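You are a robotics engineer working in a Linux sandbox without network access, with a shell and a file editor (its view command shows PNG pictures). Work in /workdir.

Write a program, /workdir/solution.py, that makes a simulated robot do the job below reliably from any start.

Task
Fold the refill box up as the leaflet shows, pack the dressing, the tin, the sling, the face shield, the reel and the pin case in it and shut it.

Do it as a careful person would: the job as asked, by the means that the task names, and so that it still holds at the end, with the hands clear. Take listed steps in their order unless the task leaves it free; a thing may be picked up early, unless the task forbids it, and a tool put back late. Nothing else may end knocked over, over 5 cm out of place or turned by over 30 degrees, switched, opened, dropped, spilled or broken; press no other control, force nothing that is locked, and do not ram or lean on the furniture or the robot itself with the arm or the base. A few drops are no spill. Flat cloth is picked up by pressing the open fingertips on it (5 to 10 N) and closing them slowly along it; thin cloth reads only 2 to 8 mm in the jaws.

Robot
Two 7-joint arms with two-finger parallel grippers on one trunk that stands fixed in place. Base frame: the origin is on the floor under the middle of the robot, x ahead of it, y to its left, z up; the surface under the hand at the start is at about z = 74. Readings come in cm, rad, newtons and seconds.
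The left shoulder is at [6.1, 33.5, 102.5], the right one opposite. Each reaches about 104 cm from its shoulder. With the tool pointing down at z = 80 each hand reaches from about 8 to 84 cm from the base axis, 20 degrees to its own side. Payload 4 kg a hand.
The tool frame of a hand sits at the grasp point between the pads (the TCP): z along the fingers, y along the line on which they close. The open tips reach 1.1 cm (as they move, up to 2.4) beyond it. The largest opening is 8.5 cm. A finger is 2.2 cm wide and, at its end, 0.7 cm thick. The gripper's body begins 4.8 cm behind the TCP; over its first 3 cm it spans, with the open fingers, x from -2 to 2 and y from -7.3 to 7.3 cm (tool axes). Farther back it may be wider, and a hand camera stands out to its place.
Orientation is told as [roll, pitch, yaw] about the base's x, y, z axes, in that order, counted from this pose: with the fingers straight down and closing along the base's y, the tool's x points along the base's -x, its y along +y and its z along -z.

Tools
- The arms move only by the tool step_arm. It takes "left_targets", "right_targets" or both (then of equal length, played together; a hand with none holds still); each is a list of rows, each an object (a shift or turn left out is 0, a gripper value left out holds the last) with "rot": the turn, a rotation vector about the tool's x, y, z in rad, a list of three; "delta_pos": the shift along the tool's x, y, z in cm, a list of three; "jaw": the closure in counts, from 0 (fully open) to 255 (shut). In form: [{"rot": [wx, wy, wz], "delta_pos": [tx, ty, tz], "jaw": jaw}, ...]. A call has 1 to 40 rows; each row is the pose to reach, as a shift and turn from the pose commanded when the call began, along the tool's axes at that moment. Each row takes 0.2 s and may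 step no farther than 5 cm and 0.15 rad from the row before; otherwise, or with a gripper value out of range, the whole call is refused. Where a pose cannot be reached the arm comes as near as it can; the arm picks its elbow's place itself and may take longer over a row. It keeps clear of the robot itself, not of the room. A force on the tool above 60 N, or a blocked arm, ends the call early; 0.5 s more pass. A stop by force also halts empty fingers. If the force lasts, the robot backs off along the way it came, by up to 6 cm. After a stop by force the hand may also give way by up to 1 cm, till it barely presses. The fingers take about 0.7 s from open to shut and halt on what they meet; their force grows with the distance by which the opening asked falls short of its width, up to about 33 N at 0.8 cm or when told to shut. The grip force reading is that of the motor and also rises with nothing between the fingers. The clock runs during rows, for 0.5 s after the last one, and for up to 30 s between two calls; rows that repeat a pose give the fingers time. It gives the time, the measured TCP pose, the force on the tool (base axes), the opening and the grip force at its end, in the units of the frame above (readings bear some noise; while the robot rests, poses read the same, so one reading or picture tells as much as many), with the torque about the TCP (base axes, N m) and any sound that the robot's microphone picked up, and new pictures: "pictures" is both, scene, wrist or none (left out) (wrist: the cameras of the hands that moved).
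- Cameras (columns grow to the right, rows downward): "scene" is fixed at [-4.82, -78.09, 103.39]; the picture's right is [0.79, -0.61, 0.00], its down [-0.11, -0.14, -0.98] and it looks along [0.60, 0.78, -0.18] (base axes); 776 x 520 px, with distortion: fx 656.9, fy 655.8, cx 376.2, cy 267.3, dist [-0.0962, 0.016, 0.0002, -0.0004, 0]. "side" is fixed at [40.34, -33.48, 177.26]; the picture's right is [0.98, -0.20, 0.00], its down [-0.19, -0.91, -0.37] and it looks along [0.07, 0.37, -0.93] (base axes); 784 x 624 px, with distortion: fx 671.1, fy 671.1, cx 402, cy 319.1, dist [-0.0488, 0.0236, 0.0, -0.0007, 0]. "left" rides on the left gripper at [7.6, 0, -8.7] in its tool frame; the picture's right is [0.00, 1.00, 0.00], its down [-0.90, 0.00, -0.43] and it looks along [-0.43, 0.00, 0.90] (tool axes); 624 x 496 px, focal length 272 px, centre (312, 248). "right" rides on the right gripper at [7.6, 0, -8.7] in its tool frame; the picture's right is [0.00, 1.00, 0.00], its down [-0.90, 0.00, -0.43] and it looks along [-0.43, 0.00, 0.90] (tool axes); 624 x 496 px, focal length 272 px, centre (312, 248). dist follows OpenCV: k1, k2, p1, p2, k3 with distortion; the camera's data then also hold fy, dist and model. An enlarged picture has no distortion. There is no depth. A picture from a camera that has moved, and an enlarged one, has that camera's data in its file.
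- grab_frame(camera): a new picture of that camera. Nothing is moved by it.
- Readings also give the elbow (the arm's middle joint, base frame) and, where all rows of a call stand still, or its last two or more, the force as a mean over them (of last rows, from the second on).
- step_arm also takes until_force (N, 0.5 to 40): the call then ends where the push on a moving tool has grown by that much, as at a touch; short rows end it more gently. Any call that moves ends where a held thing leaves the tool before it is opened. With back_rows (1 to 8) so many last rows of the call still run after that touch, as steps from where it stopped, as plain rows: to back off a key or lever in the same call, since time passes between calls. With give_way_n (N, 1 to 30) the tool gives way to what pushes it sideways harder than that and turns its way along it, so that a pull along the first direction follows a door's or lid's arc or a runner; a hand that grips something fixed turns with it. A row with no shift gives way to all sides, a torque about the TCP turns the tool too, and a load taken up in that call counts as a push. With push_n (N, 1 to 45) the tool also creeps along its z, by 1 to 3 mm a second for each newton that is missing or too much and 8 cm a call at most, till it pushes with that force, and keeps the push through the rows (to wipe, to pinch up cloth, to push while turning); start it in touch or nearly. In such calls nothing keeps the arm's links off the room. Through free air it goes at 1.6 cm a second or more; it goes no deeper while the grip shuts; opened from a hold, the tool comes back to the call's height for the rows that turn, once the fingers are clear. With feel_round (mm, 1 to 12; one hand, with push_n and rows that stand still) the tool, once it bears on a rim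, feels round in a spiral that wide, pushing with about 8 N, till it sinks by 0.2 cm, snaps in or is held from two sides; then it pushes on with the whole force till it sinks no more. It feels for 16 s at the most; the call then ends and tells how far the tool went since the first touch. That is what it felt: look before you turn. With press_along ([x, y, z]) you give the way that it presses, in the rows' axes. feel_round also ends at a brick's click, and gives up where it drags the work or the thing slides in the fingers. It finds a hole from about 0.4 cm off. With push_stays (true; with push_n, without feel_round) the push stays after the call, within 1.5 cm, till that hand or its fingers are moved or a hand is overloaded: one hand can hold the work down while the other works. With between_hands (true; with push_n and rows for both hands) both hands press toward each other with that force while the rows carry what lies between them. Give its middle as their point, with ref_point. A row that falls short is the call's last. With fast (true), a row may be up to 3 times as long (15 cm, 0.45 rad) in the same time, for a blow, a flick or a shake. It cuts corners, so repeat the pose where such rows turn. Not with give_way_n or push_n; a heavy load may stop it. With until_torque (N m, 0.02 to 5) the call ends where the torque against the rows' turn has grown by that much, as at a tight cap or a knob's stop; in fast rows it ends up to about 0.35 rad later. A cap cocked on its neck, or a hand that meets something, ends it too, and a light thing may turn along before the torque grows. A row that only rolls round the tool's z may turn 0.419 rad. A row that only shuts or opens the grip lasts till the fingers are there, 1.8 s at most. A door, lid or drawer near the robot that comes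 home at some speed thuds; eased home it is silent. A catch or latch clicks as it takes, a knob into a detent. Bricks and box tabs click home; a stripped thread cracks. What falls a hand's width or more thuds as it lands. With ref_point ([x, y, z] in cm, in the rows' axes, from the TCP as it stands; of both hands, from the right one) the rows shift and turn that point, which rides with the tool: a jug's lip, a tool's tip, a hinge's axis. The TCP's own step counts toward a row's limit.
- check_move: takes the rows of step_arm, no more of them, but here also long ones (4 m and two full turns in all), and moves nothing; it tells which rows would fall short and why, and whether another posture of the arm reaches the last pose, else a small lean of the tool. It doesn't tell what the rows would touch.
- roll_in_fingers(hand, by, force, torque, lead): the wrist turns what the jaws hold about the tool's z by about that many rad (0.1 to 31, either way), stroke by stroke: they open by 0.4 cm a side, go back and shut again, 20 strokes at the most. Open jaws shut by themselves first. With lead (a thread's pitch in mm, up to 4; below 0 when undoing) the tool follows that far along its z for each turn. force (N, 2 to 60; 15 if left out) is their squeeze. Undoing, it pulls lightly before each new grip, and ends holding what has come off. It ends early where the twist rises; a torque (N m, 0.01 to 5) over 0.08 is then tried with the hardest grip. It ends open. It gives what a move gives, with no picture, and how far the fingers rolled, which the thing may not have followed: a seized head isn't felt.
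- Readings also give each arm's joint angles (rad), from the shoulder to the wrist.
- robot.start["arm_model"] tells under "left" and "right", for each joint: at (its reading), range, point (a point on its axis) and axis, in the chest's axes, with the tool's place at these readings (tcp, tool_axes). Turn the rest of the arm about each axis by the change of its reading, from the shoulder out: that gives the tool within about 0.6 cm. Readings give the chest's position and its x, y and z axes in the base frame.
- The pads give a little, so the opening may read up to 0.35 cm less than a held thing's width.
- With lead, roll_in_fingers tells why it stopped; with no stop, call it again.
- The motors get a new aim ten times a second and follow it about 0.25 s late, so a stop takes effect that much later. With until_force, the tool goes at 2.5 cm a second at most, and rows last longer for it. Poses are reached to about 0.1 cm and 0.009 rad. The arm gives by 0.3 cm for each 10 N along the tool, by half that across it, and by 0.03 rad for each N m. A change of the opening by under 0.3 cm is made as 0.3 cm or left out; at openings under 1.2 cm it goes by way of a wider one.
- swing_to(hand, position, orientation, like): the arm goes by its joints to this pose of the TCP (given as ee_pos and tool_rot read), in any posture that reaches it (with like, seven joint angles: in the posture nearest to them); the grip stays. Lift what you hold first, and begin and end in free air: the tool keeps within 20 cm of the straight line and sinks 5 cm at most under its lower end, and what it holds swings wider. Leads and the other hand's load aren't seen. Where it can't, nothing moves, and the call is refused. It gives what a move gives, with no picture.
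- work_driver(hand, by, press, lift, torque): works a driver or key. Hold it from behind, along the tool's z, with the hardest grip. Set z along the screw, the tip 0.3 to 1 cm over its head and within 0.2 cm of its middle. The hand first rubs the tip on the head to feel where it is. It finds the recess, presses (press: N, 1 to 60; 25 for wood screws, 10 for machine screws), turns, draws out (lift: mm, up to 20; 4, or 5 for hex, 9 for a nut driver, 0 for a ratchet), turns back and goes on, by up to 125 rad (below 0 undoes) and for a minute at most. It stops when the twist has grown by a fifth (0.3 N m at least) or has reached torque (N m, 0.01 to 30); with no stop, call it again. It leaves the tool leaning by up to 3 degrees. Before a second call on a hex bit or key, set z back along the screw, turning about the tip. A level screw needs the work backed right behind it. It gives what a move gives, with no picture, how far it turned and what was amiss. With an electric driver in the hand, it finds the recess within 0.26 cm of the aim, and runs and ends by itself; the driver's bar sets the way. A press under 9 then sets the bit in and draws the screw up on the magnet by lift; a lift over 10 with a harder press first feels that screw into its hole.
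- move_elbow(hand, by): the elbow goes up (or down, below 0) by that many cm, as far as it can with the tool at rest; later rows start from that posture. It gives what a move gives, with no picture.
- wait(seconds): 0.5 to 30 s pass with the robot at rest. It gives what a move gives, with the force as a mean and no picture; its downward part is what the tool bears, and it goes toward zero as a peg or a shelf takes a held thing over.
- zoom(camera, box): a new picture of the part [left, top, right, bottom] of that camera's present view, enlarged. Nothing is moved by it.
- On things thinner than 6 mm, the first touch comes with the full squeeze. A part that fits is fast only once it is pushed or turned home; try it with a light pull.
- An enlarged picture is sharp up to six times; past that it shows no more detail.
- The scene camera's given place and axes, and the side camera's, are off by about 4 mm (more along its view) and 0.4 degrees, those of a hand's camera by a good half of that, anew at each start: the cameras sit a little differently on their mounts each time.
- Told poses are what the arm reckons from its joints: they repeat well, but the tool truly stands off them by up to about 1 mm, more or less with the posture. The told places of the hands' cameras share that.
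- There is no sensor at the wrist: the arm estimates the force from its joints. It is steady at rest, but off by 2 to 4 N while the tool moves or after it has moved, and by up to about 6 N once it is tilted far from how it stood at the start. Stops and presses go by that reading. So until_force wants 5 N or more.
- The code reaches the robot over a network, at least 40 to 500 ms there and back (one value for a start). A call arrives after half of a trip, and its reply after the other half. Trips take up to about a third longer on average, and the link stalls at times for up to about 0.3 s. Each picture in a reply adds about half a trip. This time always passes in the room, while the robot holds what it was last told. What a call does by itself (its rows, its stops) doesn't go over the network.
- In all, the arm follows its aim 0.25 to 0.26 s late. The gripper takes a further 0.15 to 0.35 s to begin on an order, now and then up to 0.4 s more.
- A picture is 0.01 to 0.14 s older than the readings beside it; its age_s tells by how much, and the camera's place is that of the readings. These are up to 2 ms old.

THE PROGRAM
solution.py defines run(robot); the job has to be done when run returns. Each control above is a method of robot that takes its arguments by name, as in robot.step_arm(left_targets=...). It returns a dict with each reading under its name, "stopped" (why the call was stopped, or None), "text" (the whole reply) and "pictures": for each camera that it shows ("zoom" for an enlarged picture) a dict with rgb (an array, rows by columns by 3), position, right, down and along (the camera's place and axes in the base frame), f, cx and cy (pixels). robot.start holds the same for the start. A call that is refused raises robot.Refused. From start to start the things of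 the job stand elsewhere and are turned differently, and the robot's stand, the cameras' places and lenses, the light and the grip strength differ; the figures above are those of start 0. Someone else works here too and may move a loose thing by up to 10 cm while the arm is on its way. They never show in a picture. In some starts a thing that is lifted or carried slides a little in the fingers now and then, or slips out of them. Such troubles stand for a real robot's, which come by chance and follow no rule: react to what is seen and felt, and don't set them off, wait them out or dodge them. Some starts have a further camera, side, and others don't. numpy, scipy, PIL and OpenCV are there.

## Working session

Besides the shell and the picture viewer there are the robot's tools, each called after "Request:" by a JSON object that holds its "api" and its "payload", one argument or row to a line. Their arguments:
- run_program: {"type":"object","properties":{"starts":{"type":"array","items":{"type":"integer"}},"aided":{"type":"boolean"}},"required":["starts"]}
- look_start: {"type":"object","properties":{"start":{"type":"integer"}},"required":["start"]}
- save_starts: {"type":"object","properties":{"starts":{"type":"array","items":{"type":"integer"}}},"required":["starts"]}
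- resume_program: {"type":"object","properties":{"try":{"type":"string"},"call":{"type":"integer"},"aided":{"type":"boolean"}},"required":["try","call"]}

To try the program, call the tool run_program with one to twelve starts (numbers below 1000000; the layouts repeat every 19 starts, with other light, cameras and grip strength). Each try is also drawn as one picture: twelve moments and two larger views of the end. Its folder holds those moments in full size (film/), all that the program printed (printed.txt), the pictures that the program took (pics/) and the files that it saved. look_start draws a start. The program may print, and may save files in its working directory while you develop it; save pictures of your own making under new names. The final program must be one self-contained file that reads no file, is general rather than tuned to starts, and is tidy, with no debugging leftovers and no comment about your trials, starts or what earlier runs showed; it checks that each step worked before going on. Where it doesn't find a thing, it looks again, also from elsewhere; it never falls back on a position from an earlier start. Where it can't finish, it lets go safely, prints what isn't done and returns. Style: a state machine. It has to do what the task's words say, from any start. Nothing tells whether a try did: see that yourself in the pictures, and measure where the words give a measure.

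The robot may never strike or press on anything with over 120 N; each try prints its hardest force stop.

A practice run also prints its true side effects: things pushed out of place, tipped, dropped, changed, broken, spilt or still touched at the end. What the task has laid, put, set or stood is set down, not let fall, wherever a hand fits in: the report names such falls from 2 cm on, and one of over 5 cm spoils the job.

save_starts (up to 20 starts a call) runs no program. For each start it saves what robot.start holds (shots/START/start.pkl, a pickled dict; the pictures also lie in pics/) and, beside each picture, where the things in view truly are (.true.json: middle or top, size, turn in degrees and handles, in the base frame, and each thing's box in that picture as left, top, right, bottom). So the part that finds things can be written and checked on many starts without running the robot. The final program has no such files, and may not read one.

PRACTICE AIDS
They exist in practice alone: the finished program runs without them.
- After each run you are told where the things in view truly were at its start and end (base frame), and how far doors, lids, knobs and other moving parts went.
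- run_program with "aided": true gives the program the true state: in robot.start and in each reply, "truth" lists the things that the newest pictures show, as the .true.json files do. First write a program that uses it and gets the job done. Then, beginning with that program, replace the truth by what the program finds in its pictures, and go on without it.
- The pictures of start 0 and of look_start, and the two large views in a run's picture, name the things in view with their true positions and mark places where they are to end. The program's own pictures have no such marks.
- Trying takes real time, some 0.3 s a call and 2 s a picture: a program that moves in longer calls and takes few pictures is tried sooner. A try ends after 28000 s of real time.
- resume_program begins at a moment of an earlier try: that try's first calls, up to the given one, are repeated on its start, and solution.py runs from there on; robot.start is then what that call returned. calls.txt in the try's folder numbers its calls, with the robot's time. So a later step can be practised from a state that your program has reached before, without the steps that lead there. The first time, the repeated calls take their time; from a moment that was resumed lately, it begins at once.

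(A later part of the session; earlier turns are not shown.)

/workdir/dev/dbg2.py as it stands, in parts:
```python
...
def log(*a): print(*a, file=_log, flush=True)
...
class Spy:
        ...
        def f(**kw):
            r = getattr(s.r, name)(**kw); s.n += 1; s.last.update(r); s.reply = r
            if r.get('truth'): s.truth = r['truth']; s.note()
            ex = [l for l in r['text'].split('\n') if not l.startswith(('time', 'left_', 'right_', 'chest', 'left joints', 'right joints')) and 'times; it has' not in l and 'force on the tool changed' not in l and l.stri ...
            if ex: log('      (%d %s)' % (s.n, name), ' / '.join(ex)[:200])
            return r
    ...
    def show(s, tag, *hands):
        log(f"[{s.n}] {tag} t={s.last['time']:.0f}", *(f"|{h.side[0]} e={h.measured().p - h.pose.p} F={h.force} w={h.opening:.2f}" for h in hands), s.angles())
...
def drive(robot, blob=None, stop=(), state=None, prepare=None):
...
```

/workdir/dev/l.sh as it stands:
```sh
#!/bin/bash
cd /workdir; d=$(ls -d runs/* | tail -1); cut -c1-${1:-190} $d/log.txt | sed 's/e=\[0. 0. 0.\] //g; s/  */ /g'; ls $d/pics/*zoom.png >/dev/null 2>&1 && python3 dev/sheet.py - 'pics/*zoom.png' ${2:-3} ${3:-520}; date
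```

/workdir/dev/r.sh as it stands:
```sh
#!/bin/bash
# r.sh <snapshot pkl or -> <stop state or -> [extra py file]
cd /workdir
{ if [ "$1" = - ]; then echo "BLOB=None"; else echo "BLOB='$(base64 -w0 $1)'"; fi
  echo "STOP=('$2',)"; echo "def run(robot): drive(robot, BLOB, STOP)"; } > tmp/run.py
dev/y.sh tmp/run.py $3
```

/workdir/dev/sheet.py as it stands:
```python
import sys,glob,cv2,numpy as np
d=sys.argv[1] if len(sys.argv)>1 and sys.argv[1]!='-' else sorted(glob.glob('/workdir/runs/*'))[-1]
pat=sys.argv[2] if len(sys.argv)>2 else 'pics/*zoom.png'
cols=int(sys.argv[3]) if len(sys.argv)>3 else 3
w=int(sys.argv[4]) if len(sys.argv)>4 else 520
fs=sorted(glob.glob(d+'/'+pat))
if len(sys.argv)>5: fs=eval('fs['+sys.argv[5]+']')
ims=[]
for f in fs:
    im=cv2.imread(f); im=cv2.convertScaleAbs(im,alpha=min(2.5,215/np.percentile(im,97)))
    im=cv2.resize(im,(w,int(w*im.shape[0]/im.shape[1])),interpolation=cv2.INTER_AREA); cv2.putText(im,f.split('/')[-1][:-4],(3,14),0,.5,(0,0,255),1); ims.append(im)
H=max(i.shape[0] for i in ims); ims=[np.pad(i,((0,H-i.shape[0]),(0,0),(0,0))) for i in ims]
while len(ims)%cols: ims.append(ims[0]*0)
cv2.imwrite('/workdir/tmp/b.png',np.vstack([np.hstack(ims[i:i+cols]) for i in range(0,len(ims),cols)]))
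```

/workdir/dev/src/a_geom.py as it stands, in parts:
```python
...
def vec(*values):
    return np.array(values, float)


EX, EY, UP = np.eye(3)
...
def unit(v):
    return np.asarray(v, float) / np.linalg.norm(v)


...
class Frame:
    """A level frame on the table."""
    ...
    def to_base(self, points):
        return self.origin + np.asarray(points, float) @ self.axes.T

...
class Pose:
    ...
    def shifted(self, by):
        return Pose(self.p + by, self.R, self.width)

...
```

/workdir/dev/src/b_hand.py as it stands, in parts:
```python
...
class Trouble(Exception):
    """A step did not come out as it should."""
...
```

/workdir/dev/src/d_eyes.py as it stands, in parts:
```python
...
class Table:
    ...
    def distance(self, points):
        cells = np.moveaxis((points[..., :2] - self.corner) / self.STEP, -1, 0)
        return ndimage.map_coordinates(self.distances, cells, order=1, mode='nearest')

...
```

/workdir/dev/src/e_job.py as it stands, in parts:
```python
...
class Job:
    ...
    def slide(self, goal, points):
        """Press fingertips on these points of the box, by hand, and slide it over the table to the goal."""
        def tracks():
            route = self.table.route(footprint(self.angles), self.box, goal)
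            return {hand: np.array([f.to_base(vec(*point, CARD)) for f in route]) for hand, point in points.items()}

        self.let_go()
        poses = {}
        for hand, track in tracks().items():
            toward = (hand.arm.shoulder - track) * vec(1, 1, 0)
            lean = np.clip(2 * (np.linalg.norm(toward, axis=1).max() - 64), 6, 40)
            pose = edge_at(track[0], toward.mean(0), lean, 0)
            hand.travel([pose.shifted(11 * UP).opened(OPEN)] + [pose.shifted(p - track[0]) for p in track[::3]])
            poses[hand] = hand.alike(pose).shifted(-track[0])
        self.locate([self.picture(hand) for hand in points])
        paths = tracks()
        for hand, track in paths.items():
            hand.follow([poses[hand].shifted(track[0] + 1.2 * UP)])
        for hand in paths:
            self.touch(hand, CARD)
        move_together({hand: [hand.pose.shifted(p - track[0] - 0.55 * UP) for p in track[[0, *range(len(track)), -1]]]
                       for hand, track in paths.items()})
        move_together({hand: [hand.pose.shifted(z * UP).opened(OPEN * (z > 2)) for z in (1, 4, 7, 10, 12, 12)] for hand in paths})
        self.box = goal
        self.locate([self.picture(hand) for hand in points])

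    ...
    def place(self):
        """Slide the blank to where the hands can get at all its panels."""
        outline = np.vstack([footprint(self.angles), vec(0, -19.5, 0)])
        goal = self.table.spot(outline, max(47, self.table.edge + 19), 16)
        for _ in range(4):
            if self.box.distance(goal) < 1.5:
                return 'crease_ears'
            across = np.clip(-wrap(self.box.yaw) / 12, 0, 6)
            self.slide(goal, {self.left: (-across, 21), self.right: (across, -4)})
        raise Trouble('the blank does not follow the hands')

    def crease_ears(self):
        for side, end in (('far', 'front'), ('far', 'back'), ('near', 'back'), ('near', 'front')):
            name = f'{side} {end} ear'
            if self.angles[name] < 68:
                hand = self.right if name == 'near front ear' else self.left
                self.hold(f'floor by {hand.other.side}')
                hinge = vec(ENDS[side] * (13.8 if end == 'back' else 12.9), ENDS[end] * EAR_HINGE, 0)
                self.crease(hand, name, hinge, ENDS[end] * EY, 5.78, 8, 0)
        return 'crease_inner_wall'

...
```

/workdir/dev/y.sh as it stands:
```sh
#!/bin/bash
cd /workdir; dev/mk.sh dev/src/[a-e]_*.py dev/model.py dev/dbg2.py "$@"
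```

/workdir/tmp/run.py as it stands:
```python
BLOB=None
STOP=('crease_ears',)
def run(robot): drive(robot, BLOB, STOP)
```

Request:
{"api": "run_program", "payload": {
  "starts": [0,15,6],
  "aided": true
}}

```text
start 0: the program ran to its end; ended at 78 s after 53 calls; force stops 0; side effects: none; picture: runs/043_start0/film.png
truly, at the start (base frame, cm): refill box middle [48.3, 12.1, 74.1], turned -80.0 degrees; dressing middle [43.2, -13.2, 75.3], turned 68.0 degrees; refill box inside top [48.4, 12.1, 74.3], turned -80.0 degrees; tin middle [39.4, -21.8, 75.3], turned 61.0 degrees; sling middle [51.1, -16.7, 75.4], turned 71.0 degrees; face shield middle [58.9, -20.1, 75.3], turned 63.0 degrees; reel middle [47.3, -25.3, 75.2], turned 64.0 degrees; pin case middle [55.1, -28.7, 75.2], turned 67.0 degrees; refill box back wall middle [58.2, 13.8, 74.1], turned to -0.0 degrees (shut 90.0, open 0.0); refill box right side middle [50.6, -0.9, 74.1], turned to 0.0 degrees (shut 90.0, open 0.0); refill box right back ear middle [60.5, 0.9, 74.1], turned to 0.0 degrees (shut 90.0, open 0.0); refill box front wall middle [38.3, 10.3, 74.1], turned to -0.0 degrees (shut 90.0, open 0.0); refill box lid middle [67.7, 15.5, 74.1], turned to 0.0 degrees (shut 90.0, open 0.0); refill box left side middle [46.0, 25.0, 74.1], turned to 0.0 degrees (shut 90.0, open 0.0); refill box left back ear middle [55.9, 26.7, 74.1], turned to 0.0 degrees (shut 90.0, open 0.0); refill box wall top middle [35.5, 9.8, 74.1], turned to -0.0 degrees (shut 90.0, open 0.0)
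truly, at the end (base frame, cm): refill box middle [47.0, 16.3, 74.2], turned -8.0 degrees; dressing middle [43.2, -13.2, 75.3], turned 68.0 degrees; refill box inside top [47.0, 16.5, 74.3], turned -8.0 degrees; tin middle [39.4, -21.8, 75.3], turned 61.0 degrees; sling middle [51.1, -16.7, 75.4], turned 71.0 degrees; face shield middle [58.9, -20.1, 75.3], turned 63.0 degrees; reel middle [47.3, -25.3, 75.2], turned 64.0 degrees; pin case middle [55.1, -28.7, 75.2], turned 67.0 degrees; refill box lid middle [49.9, 35.9, 74.1], turned to 0.0 degrees (shut 90.0, open 0.0); refill box front wall middle [45.5, 6.3, 74.2], turned to 0.0 degrees (shut 90.0, open 0.0); refill box left lid wing middle [38.0, 37.9, 74.2], turned to 0.1 degrees (shut 90.0, open 0.0); refill box lid flap middle [51.2, 44.9, 74.2], turned to 0.1 degrees (shut 90.0, open 0.0); refill box wall top middle [45.1, 3.6, 74.2], turned to 0.0 degrees (shut 90.0, open 0.0); refill box back wall middle [48.5, 26.4, 74.2], turned to -0.0 degrees (shut 90.0, open 0.0); refill box right side middle [60.0, 14.4, 74.2], turned to 0.0 degrees (shut 90.0, open 0.0); refill box inner wall middle [44.7, 0.9, 74.2], turned to -0.0 degrees (shut 90.0, open 0.0)
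truly, parts that move: refill box back wall turns from 90 (shut) to 0 (open) degrees: -0 at the start, -0 to -0 on the way, -0 at the end; refill box right side turns from 90 (shut) to 0 (open) degrees: 0 at the start, 0 to 0 on the way, 0 at the end; refill box right back ear turns from 90 (shut) to 0 (open) degrees: 0 at the start, 0 to 0 on the way, 0 at the end; refill box front wall turns from 90 (shut) to 0 (open) degrees: -0 at the start, -0 to -0 on the way, 0 at the end; refill box lid turns from 90 (shut) to 0 (open) degrees: 0 at the start, 0 to 0 on the way, 0 at the end; refill box left side turns from 90 (shut) to 0 (open) degrees: 0 at the start, 0 to 0 on the way, -0 at the end; refill box left back ear turns from 90 (shut) to 0 (open) degrees: 0 at the start, 0 to 0 on the way, 0 at the end; refill box wall top turns from 90 (shut) to 0 (open) degrees: -0 at the start, -0 to -0 on the way, 0 at the end

start 15: the program ran to its end; ended at 94 s after 53 calls; force stops 0; side effects: none; picture: runs/043_start15/film.png
truly, at the start (base frame, cm): refill box middle [41.7, 33.5, 74.1], turned -110.0 degrees; dressing middle [37.2, -8.2, 75.3], turned 115.0 degrees; refill box inside top [41.8, 33.4, 74.3], turned -110.0 degrees; tin middle [40.8, -16.9, 75.3], turned 108.0 degrees; sling middle [45.1, -4.9, 75.4], turned 118.0 degrees; face shield middle [53.0, -1.6, 75.3], turned 110.0 degrees; reel middle [48.7, -13.6, 75.2], turned 111.0 degrees; pin case middle [56.7, -10.3, 75.2], turned 114.0 degrees; refill box back wall middle [51.2, 30.0, 74.1], turned to -0.0 degrees (shut 90.0, open 0.0); refill box right back ear middle [46.6, 17.7, 74.1], turned to 0.0 degrees (shut 90.0, open 0.0); refill box right lid wing middle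 [56.3, 15.2, 74.1], turned to 0.0 degrees (shut 90.0, open 0.0); refill box lid middle [60.2, 26.7, 74.1], turned to 0.0 degrees (shut 90.0, open 0.0); refill box right side middle [37.1, 21.2, 74.1], turned to 0.0 degrees (shut 90.0, open 0.0); refill box left back ear middle [55.6, 42.3, 74.1], turned to 0.0 degrees (shut 90.0, open 0.0); refill tray middle [46.9, -9.3, 74.6], turned 113.0 degrees; refill box lid flap middle [68.8, 23.5, 74.1], turned to 0.0 degrees (shut 90.0, open 0.0)
truly, at the end (base frame, cm): refill box middle [47.7, 24.3, 74.2], turned -2.0 degrees; dressing middle [37.2, -8.2, 75.3], turned 115.0 degrees; refill box inside top [47.7, 24.4, 74.3], turned -2.0 degrees; tin middle [40.8, -16.9, 75.3], turned 108.0 degrees; sling middle [45.1, -4.9, 75.4], turned 118.0 degrees; face shield middle [53.0, -1.6, 75.3], turned 110.0 degrees; reel middle [48.7, -13.6, 75.2], turned 111.0 degrees; pin case middle [56.7, -10.3, 75.2], turned 114.0 degrees; refill box lid middle [48.4, 44.0, 74.2], turned to -0.0 degrees (shut 90.0, open 0.0); refill box front wall middle [47.4, 14.1, 74.2], turned to 0.0 degrees (shut 90.0, open 0.0); refill box lid flap middle [48.7, 53.1, 74.2], turned to 0.2 degrees (shut 90.0, open 0.0); refill box wall top middle [47.3, 11.4, 74.2], turned to 0.0 degrees (shut 90.0, open 0.0); refill box back wall middle [48.1, 34.4, 74.2], turned to -0.0 degrees (shut 90.0, open 0.0); refill box inner wall middle [47.2, 8.6, 74.2], turned to 0.0 degrees (shut 90.0, open 0.0); refill box right lid wing middle [60.5, 43.9, 74.2], turned to 0.1 degrees (shut 90.0, open 0.0); refill box left lid wing middle [36.3, 44.7, 74.2], turned to 0.1 degrees (shut 90.0, open 0.0)
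truly, parts that move: refill box back wall turns from 90 (shut) to 0 (open) degrees: -0 at the start, -0.1 to -0 on the way, -0 at the end; refill box right back ear turns from 90 (shut) to 0 (open) degrees: 0 at the start, 0 to 0 on the way, 0 at the end; refill box right lid wing turns from 90 (shut) to 0 (open) degrees: 0 at the start, 0 to 0.1 on the way, 0.1 at the end; refill box lid turns from 90 (shut) to 0 (open) degrees: 0 at the start, 0 to 0 on the way, -0 at the end; refill box right side turns from 90 (shut) to 0 (open) degrees: 0 at the start, 0 to 0 on the way, 0 at the end; refill box left back ear turns from 90 (shut) to 0 (open) degrees: 0 at the start, 0 to 0 on the way, 0 at the end; refill box lid flap turns from 90 (shut) to 0 (open) degrees: 0 at the start, 0 to 0.2 on the way, 0.2 at the end; refill box front wall turns from 90 (shut) to 0 (open) degrees: -0 at the start, -0 to -0 on the way, 0 at the end

start 6: the program ran to its end; ended at 43 s after 29 calls; force stops 0; side effects: none; picture: runs/043_start6/film.png
truly, at the start (base frame, cm): refill box middle [59.9, 40.0, 74.1], turned 1.0 degrees; dressing middle [43.3, -9.2, 75.3], turned 142.0 degrees; refill box inside top [59.9, 40.2, 74.3], turned 1.0 degrees; tin middle [50.4, -15.2, 75.3], turned 135.0 degrees; sling middle [48.8, -2.6, 75.4], turned 145.0 degrees; face shield middle [54.3, 4.0, 75.3], turned 137.0 degrees; reel middle [56.0, -8.7, 75.2], turned 138.0 degrees; pin case middle [61.5, -2.1, 75.2], turned 141.0 degrees; refill tray middle [52.4, -5.6, 74.6], turned 140.0 degrees; refill box left front ear middle [47.1, 29.5, 74.1], turned to -0.0 degrees (shut 90.0, open 0.0); refill box inner wall middle [60.3, 24.4, 74.1], turned to -0.0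 degrees (shut 90.0, open 0.0); refill box wall top middle [60.2, 27.1, 74.1], turned to -0.0 degrees (shut 90.0, open 0.0); refill box front wall middle [60.2, 29.9, 74.1], turned to -0.0 degrees (shut 90.0, open 0.0); refill box left side middle [46.8, 39.8, 74.1], turned to 0.0 degrees (shut 90.0, open 0.0)
truly, at the end (base frame, cm): refill box middle [57.3, 31.5, 74.2], turned 0.0 degrees; dressing middle [43.3, -9.2, 75.3], turned 142.0 degrees; refill box inside top [57.3, 31.6, 74.3], turned 0.0 degrees; tin middle [50.4, -15.2, 75.3], turned 135.0 degrees; sling middle [48.8, -2.6, 75.4], turned 145.0 degrees; face shield middle [54.3, 4.0, 75.3], turned 137.0 degrees; reel middle [56.0, -8.7, 75.2], turned 138.0 degrees; pin case middle [61.5, -2.1, 75.2], turned 141.0 degrees; refill box lid middle [57.2, 51.2, 74.1], turned to 0.0 degrees (shut 90.0, open 0.0); refill box front wall middle [57.3, 21.3, 74.2], turned to 0.0 degrees (shut 90.0, open 0.0); refill box lid flap middle [57.2, 60.3, 74.2], turned to 0.0 degrees (shut 90.0, open 0.0); refill box wall top middle [57.3, 18.5, 74.2], turned to 0.0 degrees (shut 90.0, open 0.0); refill box back wall middle [57.3, 41.6, 74.2], turned to -0.0 degrees (shut 90.0, open 0.0); refill box inner wall middle [57.3, 15.8, 74.2], turned to 0.0 degrees (shut 90.0, open 0.0); refill box right lid wing middle [69.3, 51.5, 74.2], turned to 0.0 degrees (shut 90.0, open 0.0); refill box left lid wing middle [45.2, 51.5, 74.2], turned to 0.0 degrees (shut 90.0, open 0.0)
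truly, parts that move: refill box left front ear turns from 90 (shut) to 0 (open) degrees: -0 at the start, -0 to -0 on the way, -0 at the end; refill box inner wall turns from 90 (shut) to 0 (open) degrees: -0 at the start, -0 to -0 on the way, 0 at the end; refill box wall top turns from 90 (shut) to 0 (open) degrees: -0 at the start, -0 to -0 on the way, 0 at the end; refill box front wall turns from 90 (shut) to 0 (open) degrees: -0 at the start, -0 to -0 on the way, 0 at the end; refill box left side turns from 90 (shut) to 0 (open) degrees: 0 at the start, 0 to 0 on the way, 0 at the end; refill box right front ear turns from 90 (shut) to 0 (open) degrees: -0 at the start, -0 to -0 on the way, -0 at the end; refill box right side turns from 90 (shut) to 0 (open) degrees: 0 at the start, 0 to 0 on the way, 0 at the end; refill box lid turns from 90 (shut) to 0 (open) degrees: 0 at the start, 0 to 0 on the way, 0 at the end
```

```bash
cd /workdir; cut -c1-170 runs/043_start0/log.txt | sed 's/e=\[0. 0. 0.\] //g; s/  */ /g'; grep -h "LOOK\|STATE\|EXC\|Trouble" runs/043_start15/log.txt runs/043_start6/log.txt
```

```text
[0] STATE survey t=0 box=48.3,12.1,-80
[1] park/travel t=2 |r e=[-0.04 0.02 0.04] F=[ 1.2 -0.3 -1.3] w=8.53 box=48.3,12.1,-80
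[2] survey/travel t=3 |l e=[0.01 0.06 0.05] F=[-0.8 0.5 1.3] w=8.53 box=48.3,12.1,-80
[4] survey/travel t=6 |l e=[-0.03 0.04 0.02] F=[ 0.5 0.9 -0.5] w=8.53 box=48.3,12.1,-80
[5] LOOK [ 48.28 12.1 -79.75] err [-0.02 0. 0.25] 1.00 1726
[5] STATE place t=6 box=48.3,12.1,-80
[6] slide/travel t=10 |l e=[-0.05 0.03 -0.08] F=[-0.9 1.5 -0.1] w=8.53 box=48.3,12.1,-80
[7] slide/travel t=13 |r e=[-0.07 0.05 -0.02] F=[ 0.4 0.2 -0.6] w=8.53 box=48.3,12.1,-80
[9] LOOK [ 48.2 12.13 -79.88] err [-0.1 0.03 0.12] 0.97 2300
[10] place/slide t=16 |l e=[-0.06 0.06 -0.04] F=[0.6 0.5 0.1] w=0.00 box=48.3,12.1,-80
[11] place/slide t=17 |r e=[-0.09 -0.01 -0.01] F=[0.6 0.3 1. ] w=0.00 box=48.3,12.1,-80
[12] feel/shift t=19 |l F=[-0.4 1. 0.7] w=0.00 box=48.3,12.1,-80
[13] feel/shift t=20 |r F=[ 0.8 -2.2 0.6] w=0.00 box=48.3,12.1,-80
[17] LOOK [ 47.55 17.7 -31.38] err [-0.05 -0.1 -0.38] 0.98 2006
[18] slide/travel t=32 |l e=[-0. -0.03 -0.02] F=[-0.5 0.4 0.4] w=8.53 box=47.6,17.8,-31
[19] slide/travel t=33 |r e=[-0.02 0.02 0.02] F=[ 1.2 -2. -0.2] w=8.53 box=47.6,17.8,-31
[21] LOOK [ 47.5 17.8 -31.25] err [-0.1 -0. -0.25] 0.98 2036
[22] place/slide t=36 |l e=[-0.02 -0.04 -0.02] F=[-0.4 0.6 0.8] w=0.00 box=47.6,17.8,-31
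[23] place/slide t=37 |r e=[0.1 0.08 0.09] F=[ 0.6 -1.3 -0.4] w=1.12 box=47.6,17.8,-31
[24] feel/shift t=39 |l F=[-0.8 1.9 1.1] w=0.00 box=47.6,17.8,-31
[25] feel/shift t=40 |r F=[ 1.5 -2.2 0.3] w=0.00 box=47.6,17.8,-31
[29] LOOK [ 47.45 17. -20.94] err [ 0.05 -0. 0.06] 0.98 2118
[30] slide/travel t=48 |l e=[ 0. 0. -0.06] F=[-0.9 1.2 -0.8] w=8.53 box=47.4,17.0,-21
[31] slide/travel t=50 |r e=[ 0.03 -0.02 -0.01] F=[ 0.3 -0.6 0. ] w=8.53 box=47.4,17.0,-21
[33] LOOK [ 47.4 17.02 -21. ] err [0. 0.02 0. ] 0.98 1990
[34] place/slide t=53 |l e=[-0.02 -0.04 0.02] F=[-0.3 0.4 0. ] w=0.03 box=47.4,17.0,-21
[35] place/slide t=54 |r e=[-0.03 -0.01 -0.01] F=[ 0.5 -0.7 0.2] w=0.00 box=47.4,17.0,-21
[36] feel/shift t=56 |l F=[-1.4 0.6 1.6] w=0.00 box=47.4,17.0,-21
[37] feel/shift t=57 |r F=[ 2. -0.9 1.9] w=0.00 box=47.5,17.1,-21
[41] LOOK [ 47.25 16.5 -13.62] err [ 0.05 -0.1 0.38] 0.96 2143
[42] slide/travel t=65 |l e=[ 0.04 -0.05 -0.04] F=[-2.2 0.1 0.4] w=8.53 box=47.2,16.6,-14
[43] slide/travel t=66 |r e=[ 0.06 0.04 -0.02] F=[-0.3 0.3 0.8] w=8.53 box=47.2,16.6,-14
[45] LOOK [ 47.25 16.6 -13.62] err [ 0.05 -0. 0.38] 0.97 1990
[46] place/slide t=69 |l e=[-0.09 -0.02 -0.01] F=[-1.9 0.6 -0.9] w=0.00 box=47.2,16.6,-14
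[47] place/slide t=71 |r e=[ 0.01 0.04 -0.01] F=[ 1.2 -1.4 -0.8] w=0.00 box=47.2,16.6,-14
[48] feel/shift t=72 |l F=[-0.4 0.8 2.2] w=0.00 box=47.2,16.6,-14
[49] feel/shift t=74 |r F=[-0.5 -1.3 1.3] w=0.00 box=47.3,16.6,-14
[53] LOOK [47. 16.3 -8.25] err [-0. -0. -0.25] 0.96 2224
Traceback (most recent call last):
 File "solution.py", line 1049, in drive
 state = j.step(state) if hasattr(j, 'step') else getattr(j, state)()
 ~~~~~~~~~~~~~~~~~^^
 File "solution.py", line 884, in place
 raise Trouble('the blank does not follow the hands')
<run_path>.Trouble: the blank does not follow the hands

[53] EXC t=78 |l e=[ 0.08 -0.06 0.05] F=[-0.3 -1.1 -0.3] w=8.53 |r e=[-0.02 -0.04 0.03] F=[ 0.5 -1.9 -0.4] w=8.47 box=47.0,16.3,-8
[0] STATE survey t=0  box=41.7,33.5,-110
[5] LOOK [  41.65   33.38 -110.25] err [-0.05 -0.12 -0.25] 0.99 1710
[5] STATE place t=7  box=41.7,33.5,-110
[9] LOOK [  41.73   33.58 -110.38] err [ 0.02  0.08 -0.38] 0.94 2185
[17] LOOK [ 45.05  26.3  -32.81] err [ 0.05 -0.1   0.19] 0.98 1643
[21] LOOK [ 45.    26.27 -32.81] err [-0.   -0.13  0.19] 0.97 1928
[29] LOOK [ 46.15  24.6  -13.5 ] err [-0.05 -0.1   0.5 ] 0.97 1933
[33] LOOK [ 46.2   24.68 -13.56] err [ 0.   -0.02  0.44] 0.97 1854
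[41] LOOK [47.4  24.4  -4.62] err [0.   0.   0.38] 0.97 1997
[45] LOOK [47.4  24.4  -4.75] err [0.   0.   0.25] 0.97 1902
[53] LOOK [47.8  24.25 -1.88] err [ 0.1  -0.05  0.12] 0.97 1922
    raise Trouble('the blank does not follow the hands')
<run_path>.Trouble: the blank does not follow the hands
[53] EXC t=93 |l e=[ 0.09 -0.09  0.02] F=[ 0.5  0.4 -0.2] w=8.50 |r e=[-0.05 -0.05 -0.03] F=[-1.6 -0.3  0.1] w=8.50  box=47.7,24.3,-2
[0] STATE survey t=0  box=59.9,40.0,1
[5] LOOK [60.   39.73  1.44] err [ 0.1  -0.27  0.44] 0.99 1552
[5] STATE place t=6  box=59.9,40.0,1
[9] LOOK [59.9  39.93  1.25] err [ 0.   -0.07  0.25] 0.99 1679
[17] LOOK [57.7  32.5   0.81] err [ 0.   -0.1  -0.19] 0.98 1810
[21] LOOK [57.7  32.5   0.81] err [ 0.   -0.1  -0.19] 0.97 1779
[29] LOOK [57.32 31.35  0.12] err [ 0.02 -0.15  0.12] 0.97 1867
[29] STATE crease_ears t=42  box=57.3,31.5,0
```

View /workdir/runs/043_start0/film.png

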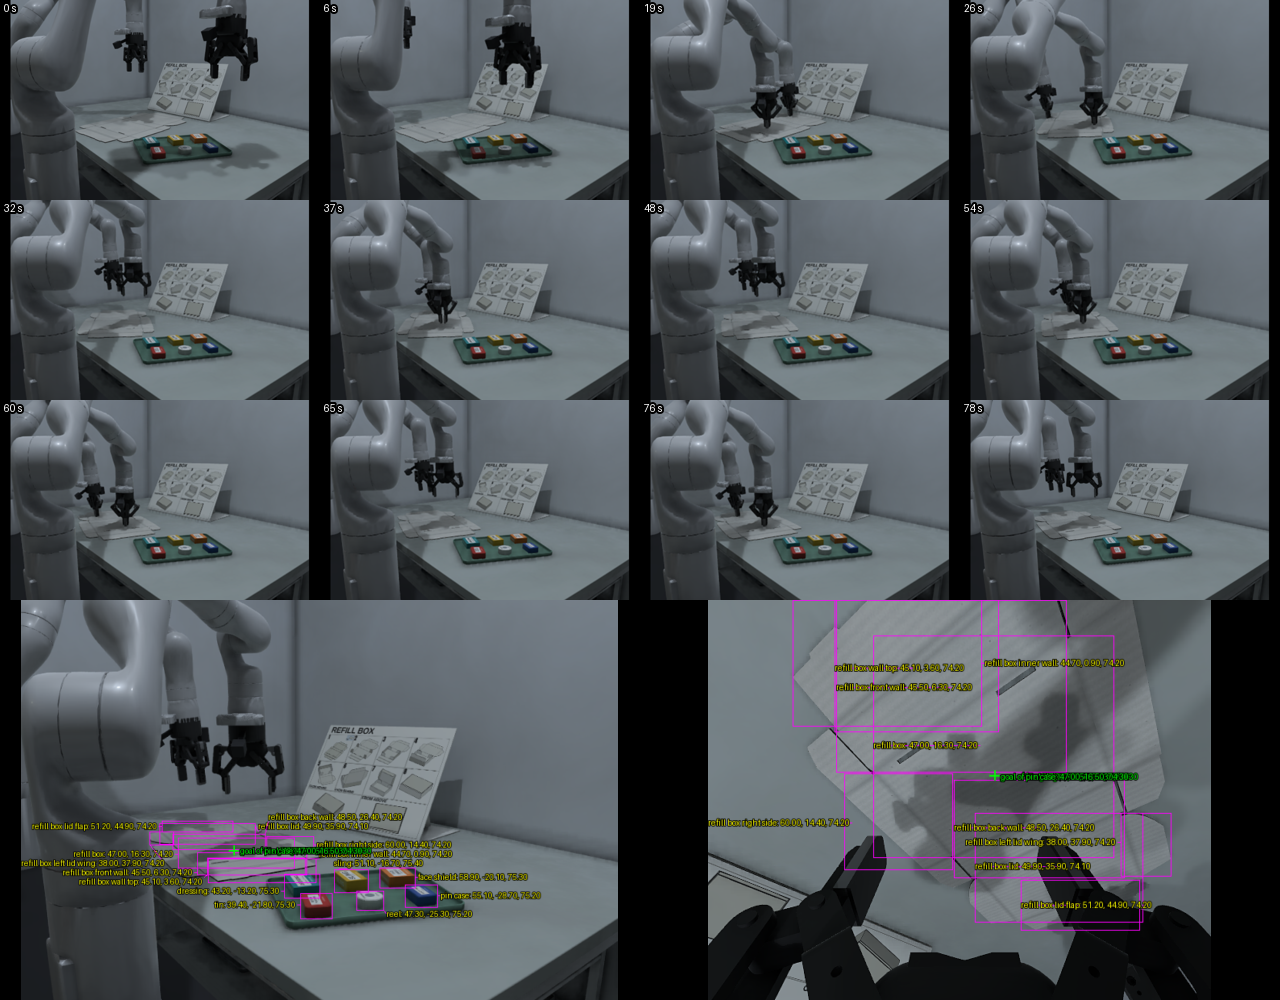

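```bash
cd /workdir; cat > tmp/x.py <<'EOF'
VERBOSE=False
_mt=move_together
def move_together(paths):
    _mt(paths); h=list(paths); h[0].robot.show('  together', *h)
def run(robot):
    j=drive(robot,BLOB,STOP)
    for yaw,pts in ((-30,((-8,25),(8,-6))),(0,((0,29),(0,-15.5))),(-30,((-12.3,21),(13,-10))),(0,((-4,29),(4,-10))),(-30,((-8,25),(8,-6)))):
        y0=j.box.yaw
        j.slide(Frame(47,19,yaw),{j.left:pts[0],j.right:pts[1]}); log('RATIO',pts,(j.box.yaw-y0)/(yaw-y0))
EOF
ls runs/043_start0; dev/r.sh runs/043_start0/s005.pkl place tmp/x.py; head -8 runs/043_start0/calls.txt | cut -c1-150
```

```text
calls.txt
film
film.png
log.txt
pics
printed.txt
s000.pkl
s005.pkl
solution.py
v003.pkl
v005.pkl
v008.pkl
v009.pkl
v016.pkl
v017.pkl
v020.pkl
v021.pkl
v028.pkl
v029.pkl
v032.pkl
v033.pkl
v040.pkl
v041.pkl
v044.pkl
v045.pkl
v052.pkl
v053.pkl
1 1.5 s step_arm
2 3.1 s step_arm
3 3.4 s grab_frame
4 5.8 s step_arm
5 6.1 s grab_frame
6 9.8 s step_arm
7 12.8 s step_arm
8 13.1 s grab_frame
```

Request:
{"api": "resume_program", "payload": {
  "try": "043_start0",
  "call": 5,
  "aided": true
}}

```text
start 0: the program ran to its end; ended at 96 s after 60 calls; force stops 0; side effects: none; picture: runs/044_start0/film.png
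truly, at the start (base frame, cm): refill box middle [48.3, 12.1, 74.1], turned -80.0 degrees; dressing middle [43.2, -13.2, 75.3], turned 68.0 degrees; refill box inside top [48.4, 12.1, 74.3], turned -80.0 degrees; tin middle [39.4, -21.8, 75.3], turned 61.0 degrees; sling middle [51.1, -16.7, 75.4], turned 71.0 degrees; face shield middle [58.9, -20.1, 75.3], turned 63.0 degrees; reel middle [47.3, -25.3, 75.2], turned 64.0 degrees; pin case middle [55.1, -28.7, 75.2], turned 67.0 degrees; refill box back wall middle [58.2, 13.8, 74.1], turned to -0.0 degrees (shut 90.0, open 0.0); refill box right side middle [50.6, -0.9, 74.1], turned to 0.0 degrees (shut 90.0, open 0.0); refill box right back ear middle [60.5, 0.9, 74.1], turned to 0.0 degrees (shut 90.0, open 0.0); refill box front wall middle [38.3, 10.3, 74.1], turned to -0.0 degrees (shut 90.0, open 0.0); refill box lid middle [67.7, 15.5, 74.1], turned to 0.0 degrees (shut 90.0, open 0.0); refill box left side middle [46.0, 25.0, 74.1], turned to 0.0 degrees (shut 90.0, open 0.0); refill box left back ear middle [55.9, 26.7, 74.1], turned to 0.0 degrees (shut 90.0, open 0.0); refill box wall top middle [35.5, 9.8, 74.1], turned to -0.0 degrees (shut 90.0, open 0.0)
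truly, at the end (base frame, cm): refill box middle [48.4, 18.9, 74.2], turned -23.0 degrees; dressing middle [43.2, -13.2, 75.3], turned 68.0 degrees; refill box inside top [48.5, 19.1, 74.3], turned -23.0 degrees; tin middle [39.4, -21.8, 75.3], turned 61.0 degrees; sling middle [51.1, -16.7, 75.4], turned 71.0 degrees; face shield middle [58.9, -20.1, 75.3], turned 63.0 degrees; reel middle [47.3, -25.3, 75.2], turned 64.0 degrees; pin case middle [55.1, -28.7, 75.2], turned 67.0 degrees; refill box lid flap middle [59.9, 45.4, 74.2], turned to 0.0 degrees (shut 90.0, open 0.0); refill box front wall middle [44.4, 9.6, 74.2], turned to 0.0 degrees (shut 90.0, open 0.0); refill box right front ear middle [56.4, 4.3, 74.2], turned to 0.0 degrees (shut 90.0, open 0.0); refill box lid middle [56.3, 37.0, 74.1], turned to 0.0 degrees (shut 90.0, open 0.0); refill box left lid wing middle [45.3, 42.1, 74.2], turned to 0.0 degrees (shut 90.0, open 0.0); refill box wall top middle [43.3, 7.1, 74.2], turned to 0.1 degrees (shut 90.0, open 0.0); refill box right side middle [60.5, 13.7, 74.2], turned to 0.1 degrees (shut 90.0, open 0.0); refill box inner wall middle [42.3, 4.5, 74.2], turned to 0.0 degrees (shut 90.0, open 0.0)
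truly, parts that move: refill box back wall turns from 90 (shut) to 0 (open) degrees: -0 at the start, -0 to -0 on the way, -0 at the end; refill box right side turns from 90 (shut) to 0 (open) degrees: 0 at the start, 0 to 0.1 on the way, 0.1 at the end; refill box right back ear turns from 90 (shut) to 0 (open) degrees: 0 at the start, 0 to 0 on the way, 0 at the end; refill box front wall turns from 90 (shut) to 0 (open) degrees: -0 at the start, -0 to -0 on the way, 0 at the end; refill box lid turns from 90 (shut) to 0 (open) degrees: 0 at the start, 0 to 0 on the way, 0 at the end; refill box left side turns from 90 (shut) to 0 (open) degrees: 0 at the start, 0 to 0 on the way, 0 at the end; refill box left back ear turns from 90 (shut) to 0 (open) degrees: 0 at the start, 0 to 0 on the way, 0 at the end; refill box wall top turns from 90 (shut) to 0 (open) degrees: -0 at the start, -0 to 0.1 on the way, 0.1 at the end
```

```bash
cd /workdir; dev/l.sh
```

```text
[5] STATE place t=6 box=48.3,12.1,-80
[9] LOOK [ 48.28 12.18 -79.88] err [-0.02 0.08 0.12] 0.96 2084
[14] together t=24 |l e=[ 0.21 -0.14 0.27] F=[ 2.2 -0.9 5.5] w=0.00 |r e=[-0.07 -0.01 0.52] F=[-3.4 -3.9 11.4] w=0.00 box=50.0,18.5,-55
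[15] together t=26 |l e=[-0.02 -0.02 -0.05] F=[-0.2 0.9 -0.6] w=8.53 |r e=[-0. -0.06 0.06] F=[ 0. -2.4 0.4] w=8.53 box=50.0,18.5,-55
[17] LOOK [ 49.92 18.52 -55. ] err [-0.08 0.02 0. ] 0.96 2018
RATIO ((-8, 25), (8, -6)) 0.49748743718592964
[21] LOOK [ 50. 18.57 -55.12] err [-0. 0.07 -0.12] 0.97 1724
[26] together t=44 |l e=[ 0.42 -0.03 0.51] F=[ 3.9 -2.4 10.1] w=0.00 |r e=[-0.09 0.19 0.51] F=[-3.8 -1.5 8.5] w=0.00 box=47.9,19.4,-15
[27] together t=46 |l e=[-0.01 -0.02 -0.06] F=[-0.2 0.5 0.7] w=8.53 |r e=[-0.05 -0.02 -0. ] F=[-1.5 -0.5 -1.1] w=8.53 box=47.8,19.4,-15
[29] LOOK [ 47.85 19.35 -14.38] err [ 0.05 -0.05 0.62] 0.96 2049
RATIO ((0, 29), (0, -15.5)) 0.7386363636363636
[33] LOOK [ 47.8 19.3 -14.5] err [ 0. -0.1 0.5] 0.98 1470
[38] together t=60 |l e=[-0.15 0.04 0.49] F=[-5.7 0.7 11.9] w=0.00 |r e=[0.3 0.11 0.54] F=[ 3.7 -0.6 5.7] w=0.00 box=47.8,19.2,-27
[39] together t=63 |l e=[ 0.03 0.04 -0.03] F=[-0.7 0.5 0.6] w=8.53 |r e=[-0.14 -0.02 0.01] F=[ 0.2 -0.6 0.2] w=8.53 box=47.8,19.2,-27
[41] LOOK [ 47.7 19.17 -27. ] err [-0.1 -0.03 0. ] 0.97 1666
RATIO ((-12.3, 21), (13, -10)) 0.808
[45] LOOK [ 47.8 19.22 -26.94] err [0. 0.02 0.06] 0.96 2091
[50] together t=77 |l e=[0.42 0. 0.48] F=[3.9 2.1 9.4] w=0.00 |r e=[-0.01 0.16 0.54] F=[-3. -1.5 7.3] w=0.00 box=48.2,19.6,-11
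[51] together t=79 |l e=[ 0. -0.06 -0.03] F=[-0.9 0.1 -0.7] w=8.53 |r e=[-0.03 0.01 0.01] F=[-0.6 -0.8 -0.4] w=8.53 box=48.2,19.6,-11
[53] LOOK [ 48.22 19.55 -10.5 ] err [ 0.02 -0.05 0.5 ] 0.96 2055
RATIO ((-4, 29), (4, -10)) 0.6111111111111112
[57] LOOK [ 48.07 19.5 -10.75] err [-0.13 -0.1 0.25] 0.97 1641
[62] together t=93 |l e=[-0.09 0.06 0.53] F=[-5.1 1.9 11.4] w=0.00 |r e=[0.27 0.14 0.52] F=[3. 0.2 6.2] w=0.00 box=48.5,19.0,-23
[63] together t=95 |l e=[ 0.06 -0.03 -0.03] F=[-0.1 0.5 -0.1] w=8.53 |r e=[-0.03 -0.01 -0.01] F=[-0.5 -1.2 0.7] w=8.53 box=48.4,18.9,-23
[65] LOOK [ 48.42 18.85 -23.25] err [ 0.02 -0.05 -0.25] 0.95 2029
RATIO ((-8, 25), (8, -6)) 0.6538461538461539
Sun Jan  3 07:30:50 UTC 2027
```

```bash
cd /workdir; python3 - <<'EOF'
s=open('dev/src/e_job.py').read()
old=s[s.index("        for _ in range(4):\n            if self.box.distance(goal)"):s.index("    def crease_ears")]
new='''
        def strain(points):
            left, right = (np.array([f.to_base(vec(*point, 0)) for f in (self.box, goal)]) for point in points.values())
            reach = np.linalg.norm([left - self.left.arm.shoulder, right - self.right.arm.shoulder] * vec(1, 1, 0), axis=2)
            return sum(np.maximum(excess, 0).sum() for excess in (
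                reach - 64, 5 * (28 - reach), 5 * (self.table.edge + 3 - right[:, 0]), 2 * (right[:, 1] - left[:, 1] + 10)))

        for _ in range(5):
            if self.box.distance(goal) < 1.8:
                return 'crease_ears'
            self.slide(goal, min(({self.left: (-12 * s, 21), self.right: (13 * s, -10)} for s in (1, -1)), key=strain))
        raise Trouble('the blank does not follow the hands')

'''
s=s.replace(old,new)
old=s[s.index("        move_together({hand: [hand.pose.shifted(p - track[0] - 0.55"):s.index("        move_together({hand: [hand.pose.shifted(z * UP)")]
new='''        for hand, track in paths.items():
            lead = track[-1] + 0.7 * unit(track[-1] - track[-2])       # the arm trails by its give
            paths[hand] = [hand.pose.shifted(p - track[0] - 0.7 * UP) for p in (track[0], *track, lead, lead)]
        move_together(paths)
'''
s=s.replace(old,new)
open('dev/src/e_job.py','w').write(s)
EOF
dev/r.sh - crease_ears
```

```text
(no output)
```

Request:
{"api": "run_program", "payload": {
  "starts": [15,1,3],
  "aided": true
}}

```text
start 15: the program ran to its end; ended at 58 s after 29 calls; force stops 0; side effects: none; picture: runs/045_start15/film.png
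truly, at the start (base frame, cm): refill box middle [41.7, 33.5, 74.1], turned -110.0 degrees; dressing middle [37.2, -8.2, 75.3], turned 115.0 degrees; refill box inside top [41.8, 33.4, 74.3], turned -110.0 degrees; tin middle [40.8, -16.9, 75.3], turned 108.0 degrees; sling middle [45.1, -4.9, 75.4], turned 118.0 degrees; face shield middle [53.0, -1.6, 75.3], turned 110.0 degrees; reel middle [48.7, -13.6, 75.2], turned 111.0 degrees; pin case middle [56.7, -10.3, 75.2], turned 114.0 degrees; refill box back wall middle [51.2, 30.0, 74.1], turned to -0.0 degrees (shut 90.0, open 0.0); refill box right back ear middle [46.6, 17.7, 74.1], turned to 0.0 degrees (shut 90.0, open 0.0); refill box right lid wing middle [56.3, 15.2, 74.1], turned to 0.0 degrees (shut 90.0, open 0.0); refill box lid middle [60.2, 26.7, 74.1], turned to 0.0 degrees (shut 90.0, open 0.0); refill box right side middle [37.1, 21.2, 74.1], turned to 0.0 degrees (shut 90.0, open 0.0); refill box left back ear middle [55.6, 42.3, 74.1], turned to 0.0 degrees (shut 90.0, open 0.0); refill tray middle [46.9, -9.3, 74.6], turned 113.0 degrees; refill box lid flap middle [68.8, 23.5, 74.1], turned to 0.0 degrees (shut 90.0, open 0.0)
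truly, at the end (base frame, cm): refill box middle [47.8, 24.0, 74.2], turned -3.0 degrees; dressing middle [37.2, -8.2, 75.3], turned 115.0 degrees; refill box inside top [47.8, 24.2, 74.3], turned -3.0 degrees; tin middle [40.8, -16.9, 75.3], turned 108.0 degrees; sling middle [45.1, -4.9, 75.4], turned 118.0 degrees; face shield middle [53.0, -1.6, 75.3], turned 110.0 degrees; reel middle [48.7, -13.6, 75.2], turned 111.0 degrees; pin case middle [56.7, -10.3, 75.2], turned 114.0 degrees; refill box right lid wing middle [60.8, 43.5, 74.2], turned to 0.0 degrees (shut 90.0, open 0.0); refill box left front ear middle [34.2, 14.4, 74.2], turned to 0.0 degrees (shut 90.0, open 0.0); refill box left side middle [34.7, 24.7, 74.2], turned to 0.0 degrees (shut 90.0, open 0.0); refill box right back ear middle [61.4, 33.5, 74.2], turned to 0.0 degrees (shut 90.0, open 0.0); refill box front wall middle [47.3, 13.9, 74.2], turned to 0.0 degrees (shut 90.0, open 0.0); refill box wall top middle [47.2, 11.1, 74.2], turned to 0.0 degrees (shut 90.0, open 0.0); refill box lid middle [48.8, 43.7, 74.1], turned to 0.0 degrees (shut 90.0, open 0.0); refill box inner wall middle [47.1, 8.4, 74.2], turned to 0.0 degrees (shut 90.0, open 0.0)
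truly, parts that move: refill box back wall turns from 90 (shut) to 0 (open) degrees: -0 at the start, -0 to 0.1 on the way, 0 at the end; refill box right back ear turns from 90 (shut) to 0 (open) degrees: 0 at the start, 0 to 0 on the way, 0 at the end; refill box right lid wing turns from 90 (shut) to 0 (open) degrees: 0 at the start, 0 to 0 on the way, 0 at the end; refill box lid turns from 90 (shut) to 0 (open) degrees: 0 at the start, 0 to 0 on the way, 0 at the end; refill box right side turns from 90 (shut) to 0 (open) degrees: 0 at the start, 0 to 0 on the way, 0 at the end; refill box left back ear turns from 90 (shut) to 0 (open) degrees: 0 at the start, 0 to 0 on the way, 0 at the end; refill box lid flap turns from 90 (shut) to 0 (open) degrees: 0 at the start, 0 to 0 on the way, 0 at the end; refill box front wall turns from 90 (shut) to 0 (open) degrees: -0 at the start, -0 to -0 on the way, 0 at the end

start 1: the program ran to its end; ended at 12 s after 6 calls; force stops 0; side effects: none; picture: runs/045_start1/film.png
truly, at the start (base frame, cm): refill box middle [38.1, 17.8, 74.1], turned -86.0 degrees; dressing middle [53.8, -25.0, 75.3], turned -60.0 degrees; refill box inside top [38.3, 17.8, 74.3], turned -86.0 degrees; tin middle [49.4, -16.8, 75.3], turned -67.0 degrees; sling middle [46.2, -29.1, 75.4], turned -57.0 degrees; face shield middle [38.7, -33.2, 75.3], turned -65.0 degrees; reel middle [41.8, -20.8, 75.2], turned -64.0 degrees; pin case middle [34.2, -24.9, 75.2], turned -61.0 degrees; refill box right lid wing middle [58.9, 7.0, 74.1], turned to 0.0 degrees (shut 90.0, open 0.0); refill box right back ear middle [49.0, 5.4, 74.1], turned to 0.0 degrees (shut 90.0, open 0.0); refill box lid middle [57.8,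 19.1, 74.1], turned to 0.0 degrees (shut 90.0, open 0.0); refill box back wall middle [48.2, 18.5, 74.1], turned to -0.0 degrees (shut 90.0, open 0.0); refill box right side middle [38.9, 4.7, 74.1], turned to 0.0 degrees (shut 90.0, open 0.0); refill box lid flap middle [67.0, 19.6, 74.1], turned to 0.0 degrees (shut 90.0, open 0.0); refill tray middle [44.0, -25.0, 74.6], turned -62.0 degrees; refill box left lid wing middle [57.4, 31.1, 74.1], turned to 0.0 degrees (shut 90.0, open 0.0)
truly, at the end (base frame, cm): refill box middle [38.1, 17.8, 74.1], turned -86.0 degrees; dressing middle [53.8, -25.0, 75.3], turned -60.0 degrees; refill box inside top [38.3, 17.8, 74.3], turned -86.0 degrees; tin middle [49.4, -16.8, 75.3], turned -67.0 degrees; sling middle [46.2, -29.1, 75.4], turned -57.0 degrees; face shield middle [38.7, -33.2, 75.3], turned -65.0 degrees; reel middle [41.8, -20.8, 75.2], turned -64.0 degrees; pin case middle [34.2, -24.9, 75.2], turned -61.0 degrees; refill box left lid wing middle [57.4, 31.1, 74.1], turned to 0.0 degrees (shut 90.0, open 0.0); refill box left back ear middle [47.4, 31.5, 74.1], turned to 0.0 degrees (shut 90.0, open 0.0); refill box lid middle [57.8, 19.1, 74.1], turned to 0.0 degrees (shut 90.0, open 0.0); refill box lid flap middle [67.0, 19.6, 74.1], turned to 0.0 degrees (shut 90.0, open 0.0); refill box back wall middle [48.2, 18.5, 74.1], turned to -0.0 degrees (shut 90.0, open 0.0); refill tray middle [44.0, -25.0, 74.6], turned -62.0 degrees; refill box left side middle [37.3, 30.9, 74.1], turned to 0.0 degrees (shut 90.0, open 0.0); refill box right lid wing middle [58.9, 7.0, 74.1], turned to 0.0 degrees (shut 90.0, open 0.0)
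truly, parts that move: refill box right lid wing turns from 90 (shut) to 0 (open) degrees: 0 at the start, 0 to 0 on the way, 0 at the end; refill box right back ear turns from 90 (shut) to 0 (open) degrees: 0 at the start, 0 to 0 on the way, 0 at the end; refill box lid turns from 90 (shut) to 0 (open) degrees: 0 at the start, 0 to 0 on the way, 0 at the end; refill box back wall turns from 90 (shut) to 0 (open) degrees: -0 at the start, -0 to -0 on the way, -0 at the end; refill box right side turns from 90 (shut) to 0 (open) degrees: 0 at the start, 0 to 0 on the way, 0 at the end; refill box lid flap turns from 90 (shut) to 0 (open) degrees: 0 at the start, 0 to 0 on the way, 0 at the end; refill box left lid wing turns from 90 (shut) to 0 (open) degrees: 0 at the start, 0 to 0 on the way, 0 at the end; refill box left back ear turns from 90 (shut) to 0 (open) degrees: 0 at the start, 0 to 0 on the way, 0 at the end

start 3: the program ran to its end; ended at 31 s after 17 calls; force stops 0; side effects: none; picture: runs/045_start3/film.png
truly, at the start (base frame, cm): refill box middle [36.8, 24.6, 74.1], turned 0.0 degrees; dressing middle [38.8, -25.9, 75.3], turned 143.0 degrees; refill box inside top [36.8, 24.8, 74.3], turned 0.0 degrees; tin middle [46.1, -31.8, 75.3], turned 136.0 degrees; sling middle [44.2, -19.2, 75.4], turned 146.0 degrees; face shield middle [49.6, -12.5, 75.3], turned 138.0 degrees; reel middle [51.5, -25.1, 75.2], turned 139.0 degrees; pin case middle [56.9, -18.4, 75.2], turned 142.0 degrees; refill tray middle [47.9, -22.2, 74.6], turned 141.0 degrees; refill box right front ear middle [50.0, 14.5, 74.1], turned to -0.0 degrees (shut 90.0, open 0.0); refill box wall top middle [36.9, 11.7, 74.1], turned to -0.0 degrees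 (shut 90.0, open 0.0); refill box front wall middle [36.9, 14.5, 74.1], turned to -0.0 degrees (shut 90.0, open 0.0); refill box inner wall middle [37.0, 9.0, 74.1], turned to -0.0 degrees (shut 90.0, open 0.0); refill box right side middle [50.0, 24.7, 74.1], turned to 0.0 degrees (shut 90.0, open 0.0); refill box left front ear middle [23.8, 14.3, 74.1], turned to -0.0 degrees (shut 90.0, open 0.0); refill box right back ear middle [49.9, 34.8, 74.1], turned to 0.0 degrees (shut 90.0, open 0.0)
truly, at the end (base frame, cm): refill box middle [46.5, 16.5, 74.2], turned -1.0 degrees; dressing middle [38.8, -25.9, 75.3], turned 143.0 degrees; refill box inside top [46.5, 16.7, 74.3], turned -1.0 degrees; tin middle [46.1, -31.8, 75.3], turned 136.0 degrees; sling middle [44.2, -19.2, 75.4], turned 146.0 degrees; face shield middle [49.6, -12.5, 75.3], turned 138.0 degrees; reel middle [51.5, -25.1, 75.2], turned 139.0 degrees; pin case middle [56.9, -18.4, 75.2], turned 142.0 degrees; refill box left front ear middle [33.3, 6.5, 74.2], turned to 0.0 degrees (shut 90.0, open 0.0); refill box right lid wing middle [58.9, 36.4, 74.2], turned to -0.0 degrees (shut 90.0, open 0.0); refill box right back ear middle [59.8, 26.4, 74.2], turned to 0.0 degrees (shut 90.0, open 0.0); refill box left side middle [33.4, 16.7, 74.2], turned to 0.0 degrees (shut 90.0, open 0.0); refill box front wall middle [46.4, 6.4, 74.2], turned to 0.0 degrees (shut 90.0, open 0.0); refill box wall top middle [46.3, 3.6, 74.2], turned to 0.0 degrees (shut 90.0, open 0.0); refill box inner wall middle [46.3, 0.9, 74.2], turned to 0.0 degrees (shut 90.0, open 0.0); refill box lid middle [46.8, 36.2, 74.2], turned to 0.0 degrees (shut 90.0, open 0.0)
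truly, parts that move: refill box right front ear turns from 90 (shut) to 0 (open) degrees: -0 at the start, -0 to -0 on the way, -0 at the end; refill box wall top turns from 90 (shut) to 0 (open) degrees: -0 at the start, -0 to -0 on the way, 0 at the end; refill box front wall turns from 90 (shut) to 0 (open) degrees: -0 at the start, -0 to -0 on the way, 0 at the end; refill box inner wall turns from 90 (shut) to 0 (open) degrees: -0 at the start, -0 to -0 on the way, 0 at the end; refill box right side turns from 90 (shut) to 0 (open) degrees: 0 at the start, 0 to 0 on the way, 0 at the end; refill box left front ear turns from 90 (shut) to 0 (open) degrees: -0 at the start, -0 to -0 on the way, 0 at the end; refill box right back ear turns from 90 (shut) to 0 (open) degrees: 0 at the start, 0 to 0 on the way, 0 at the end; refill box left side turns from 90 (shut) to 0 (open) degrees: 0 at the start, 0 to 0 on the way, 0 at the end
```

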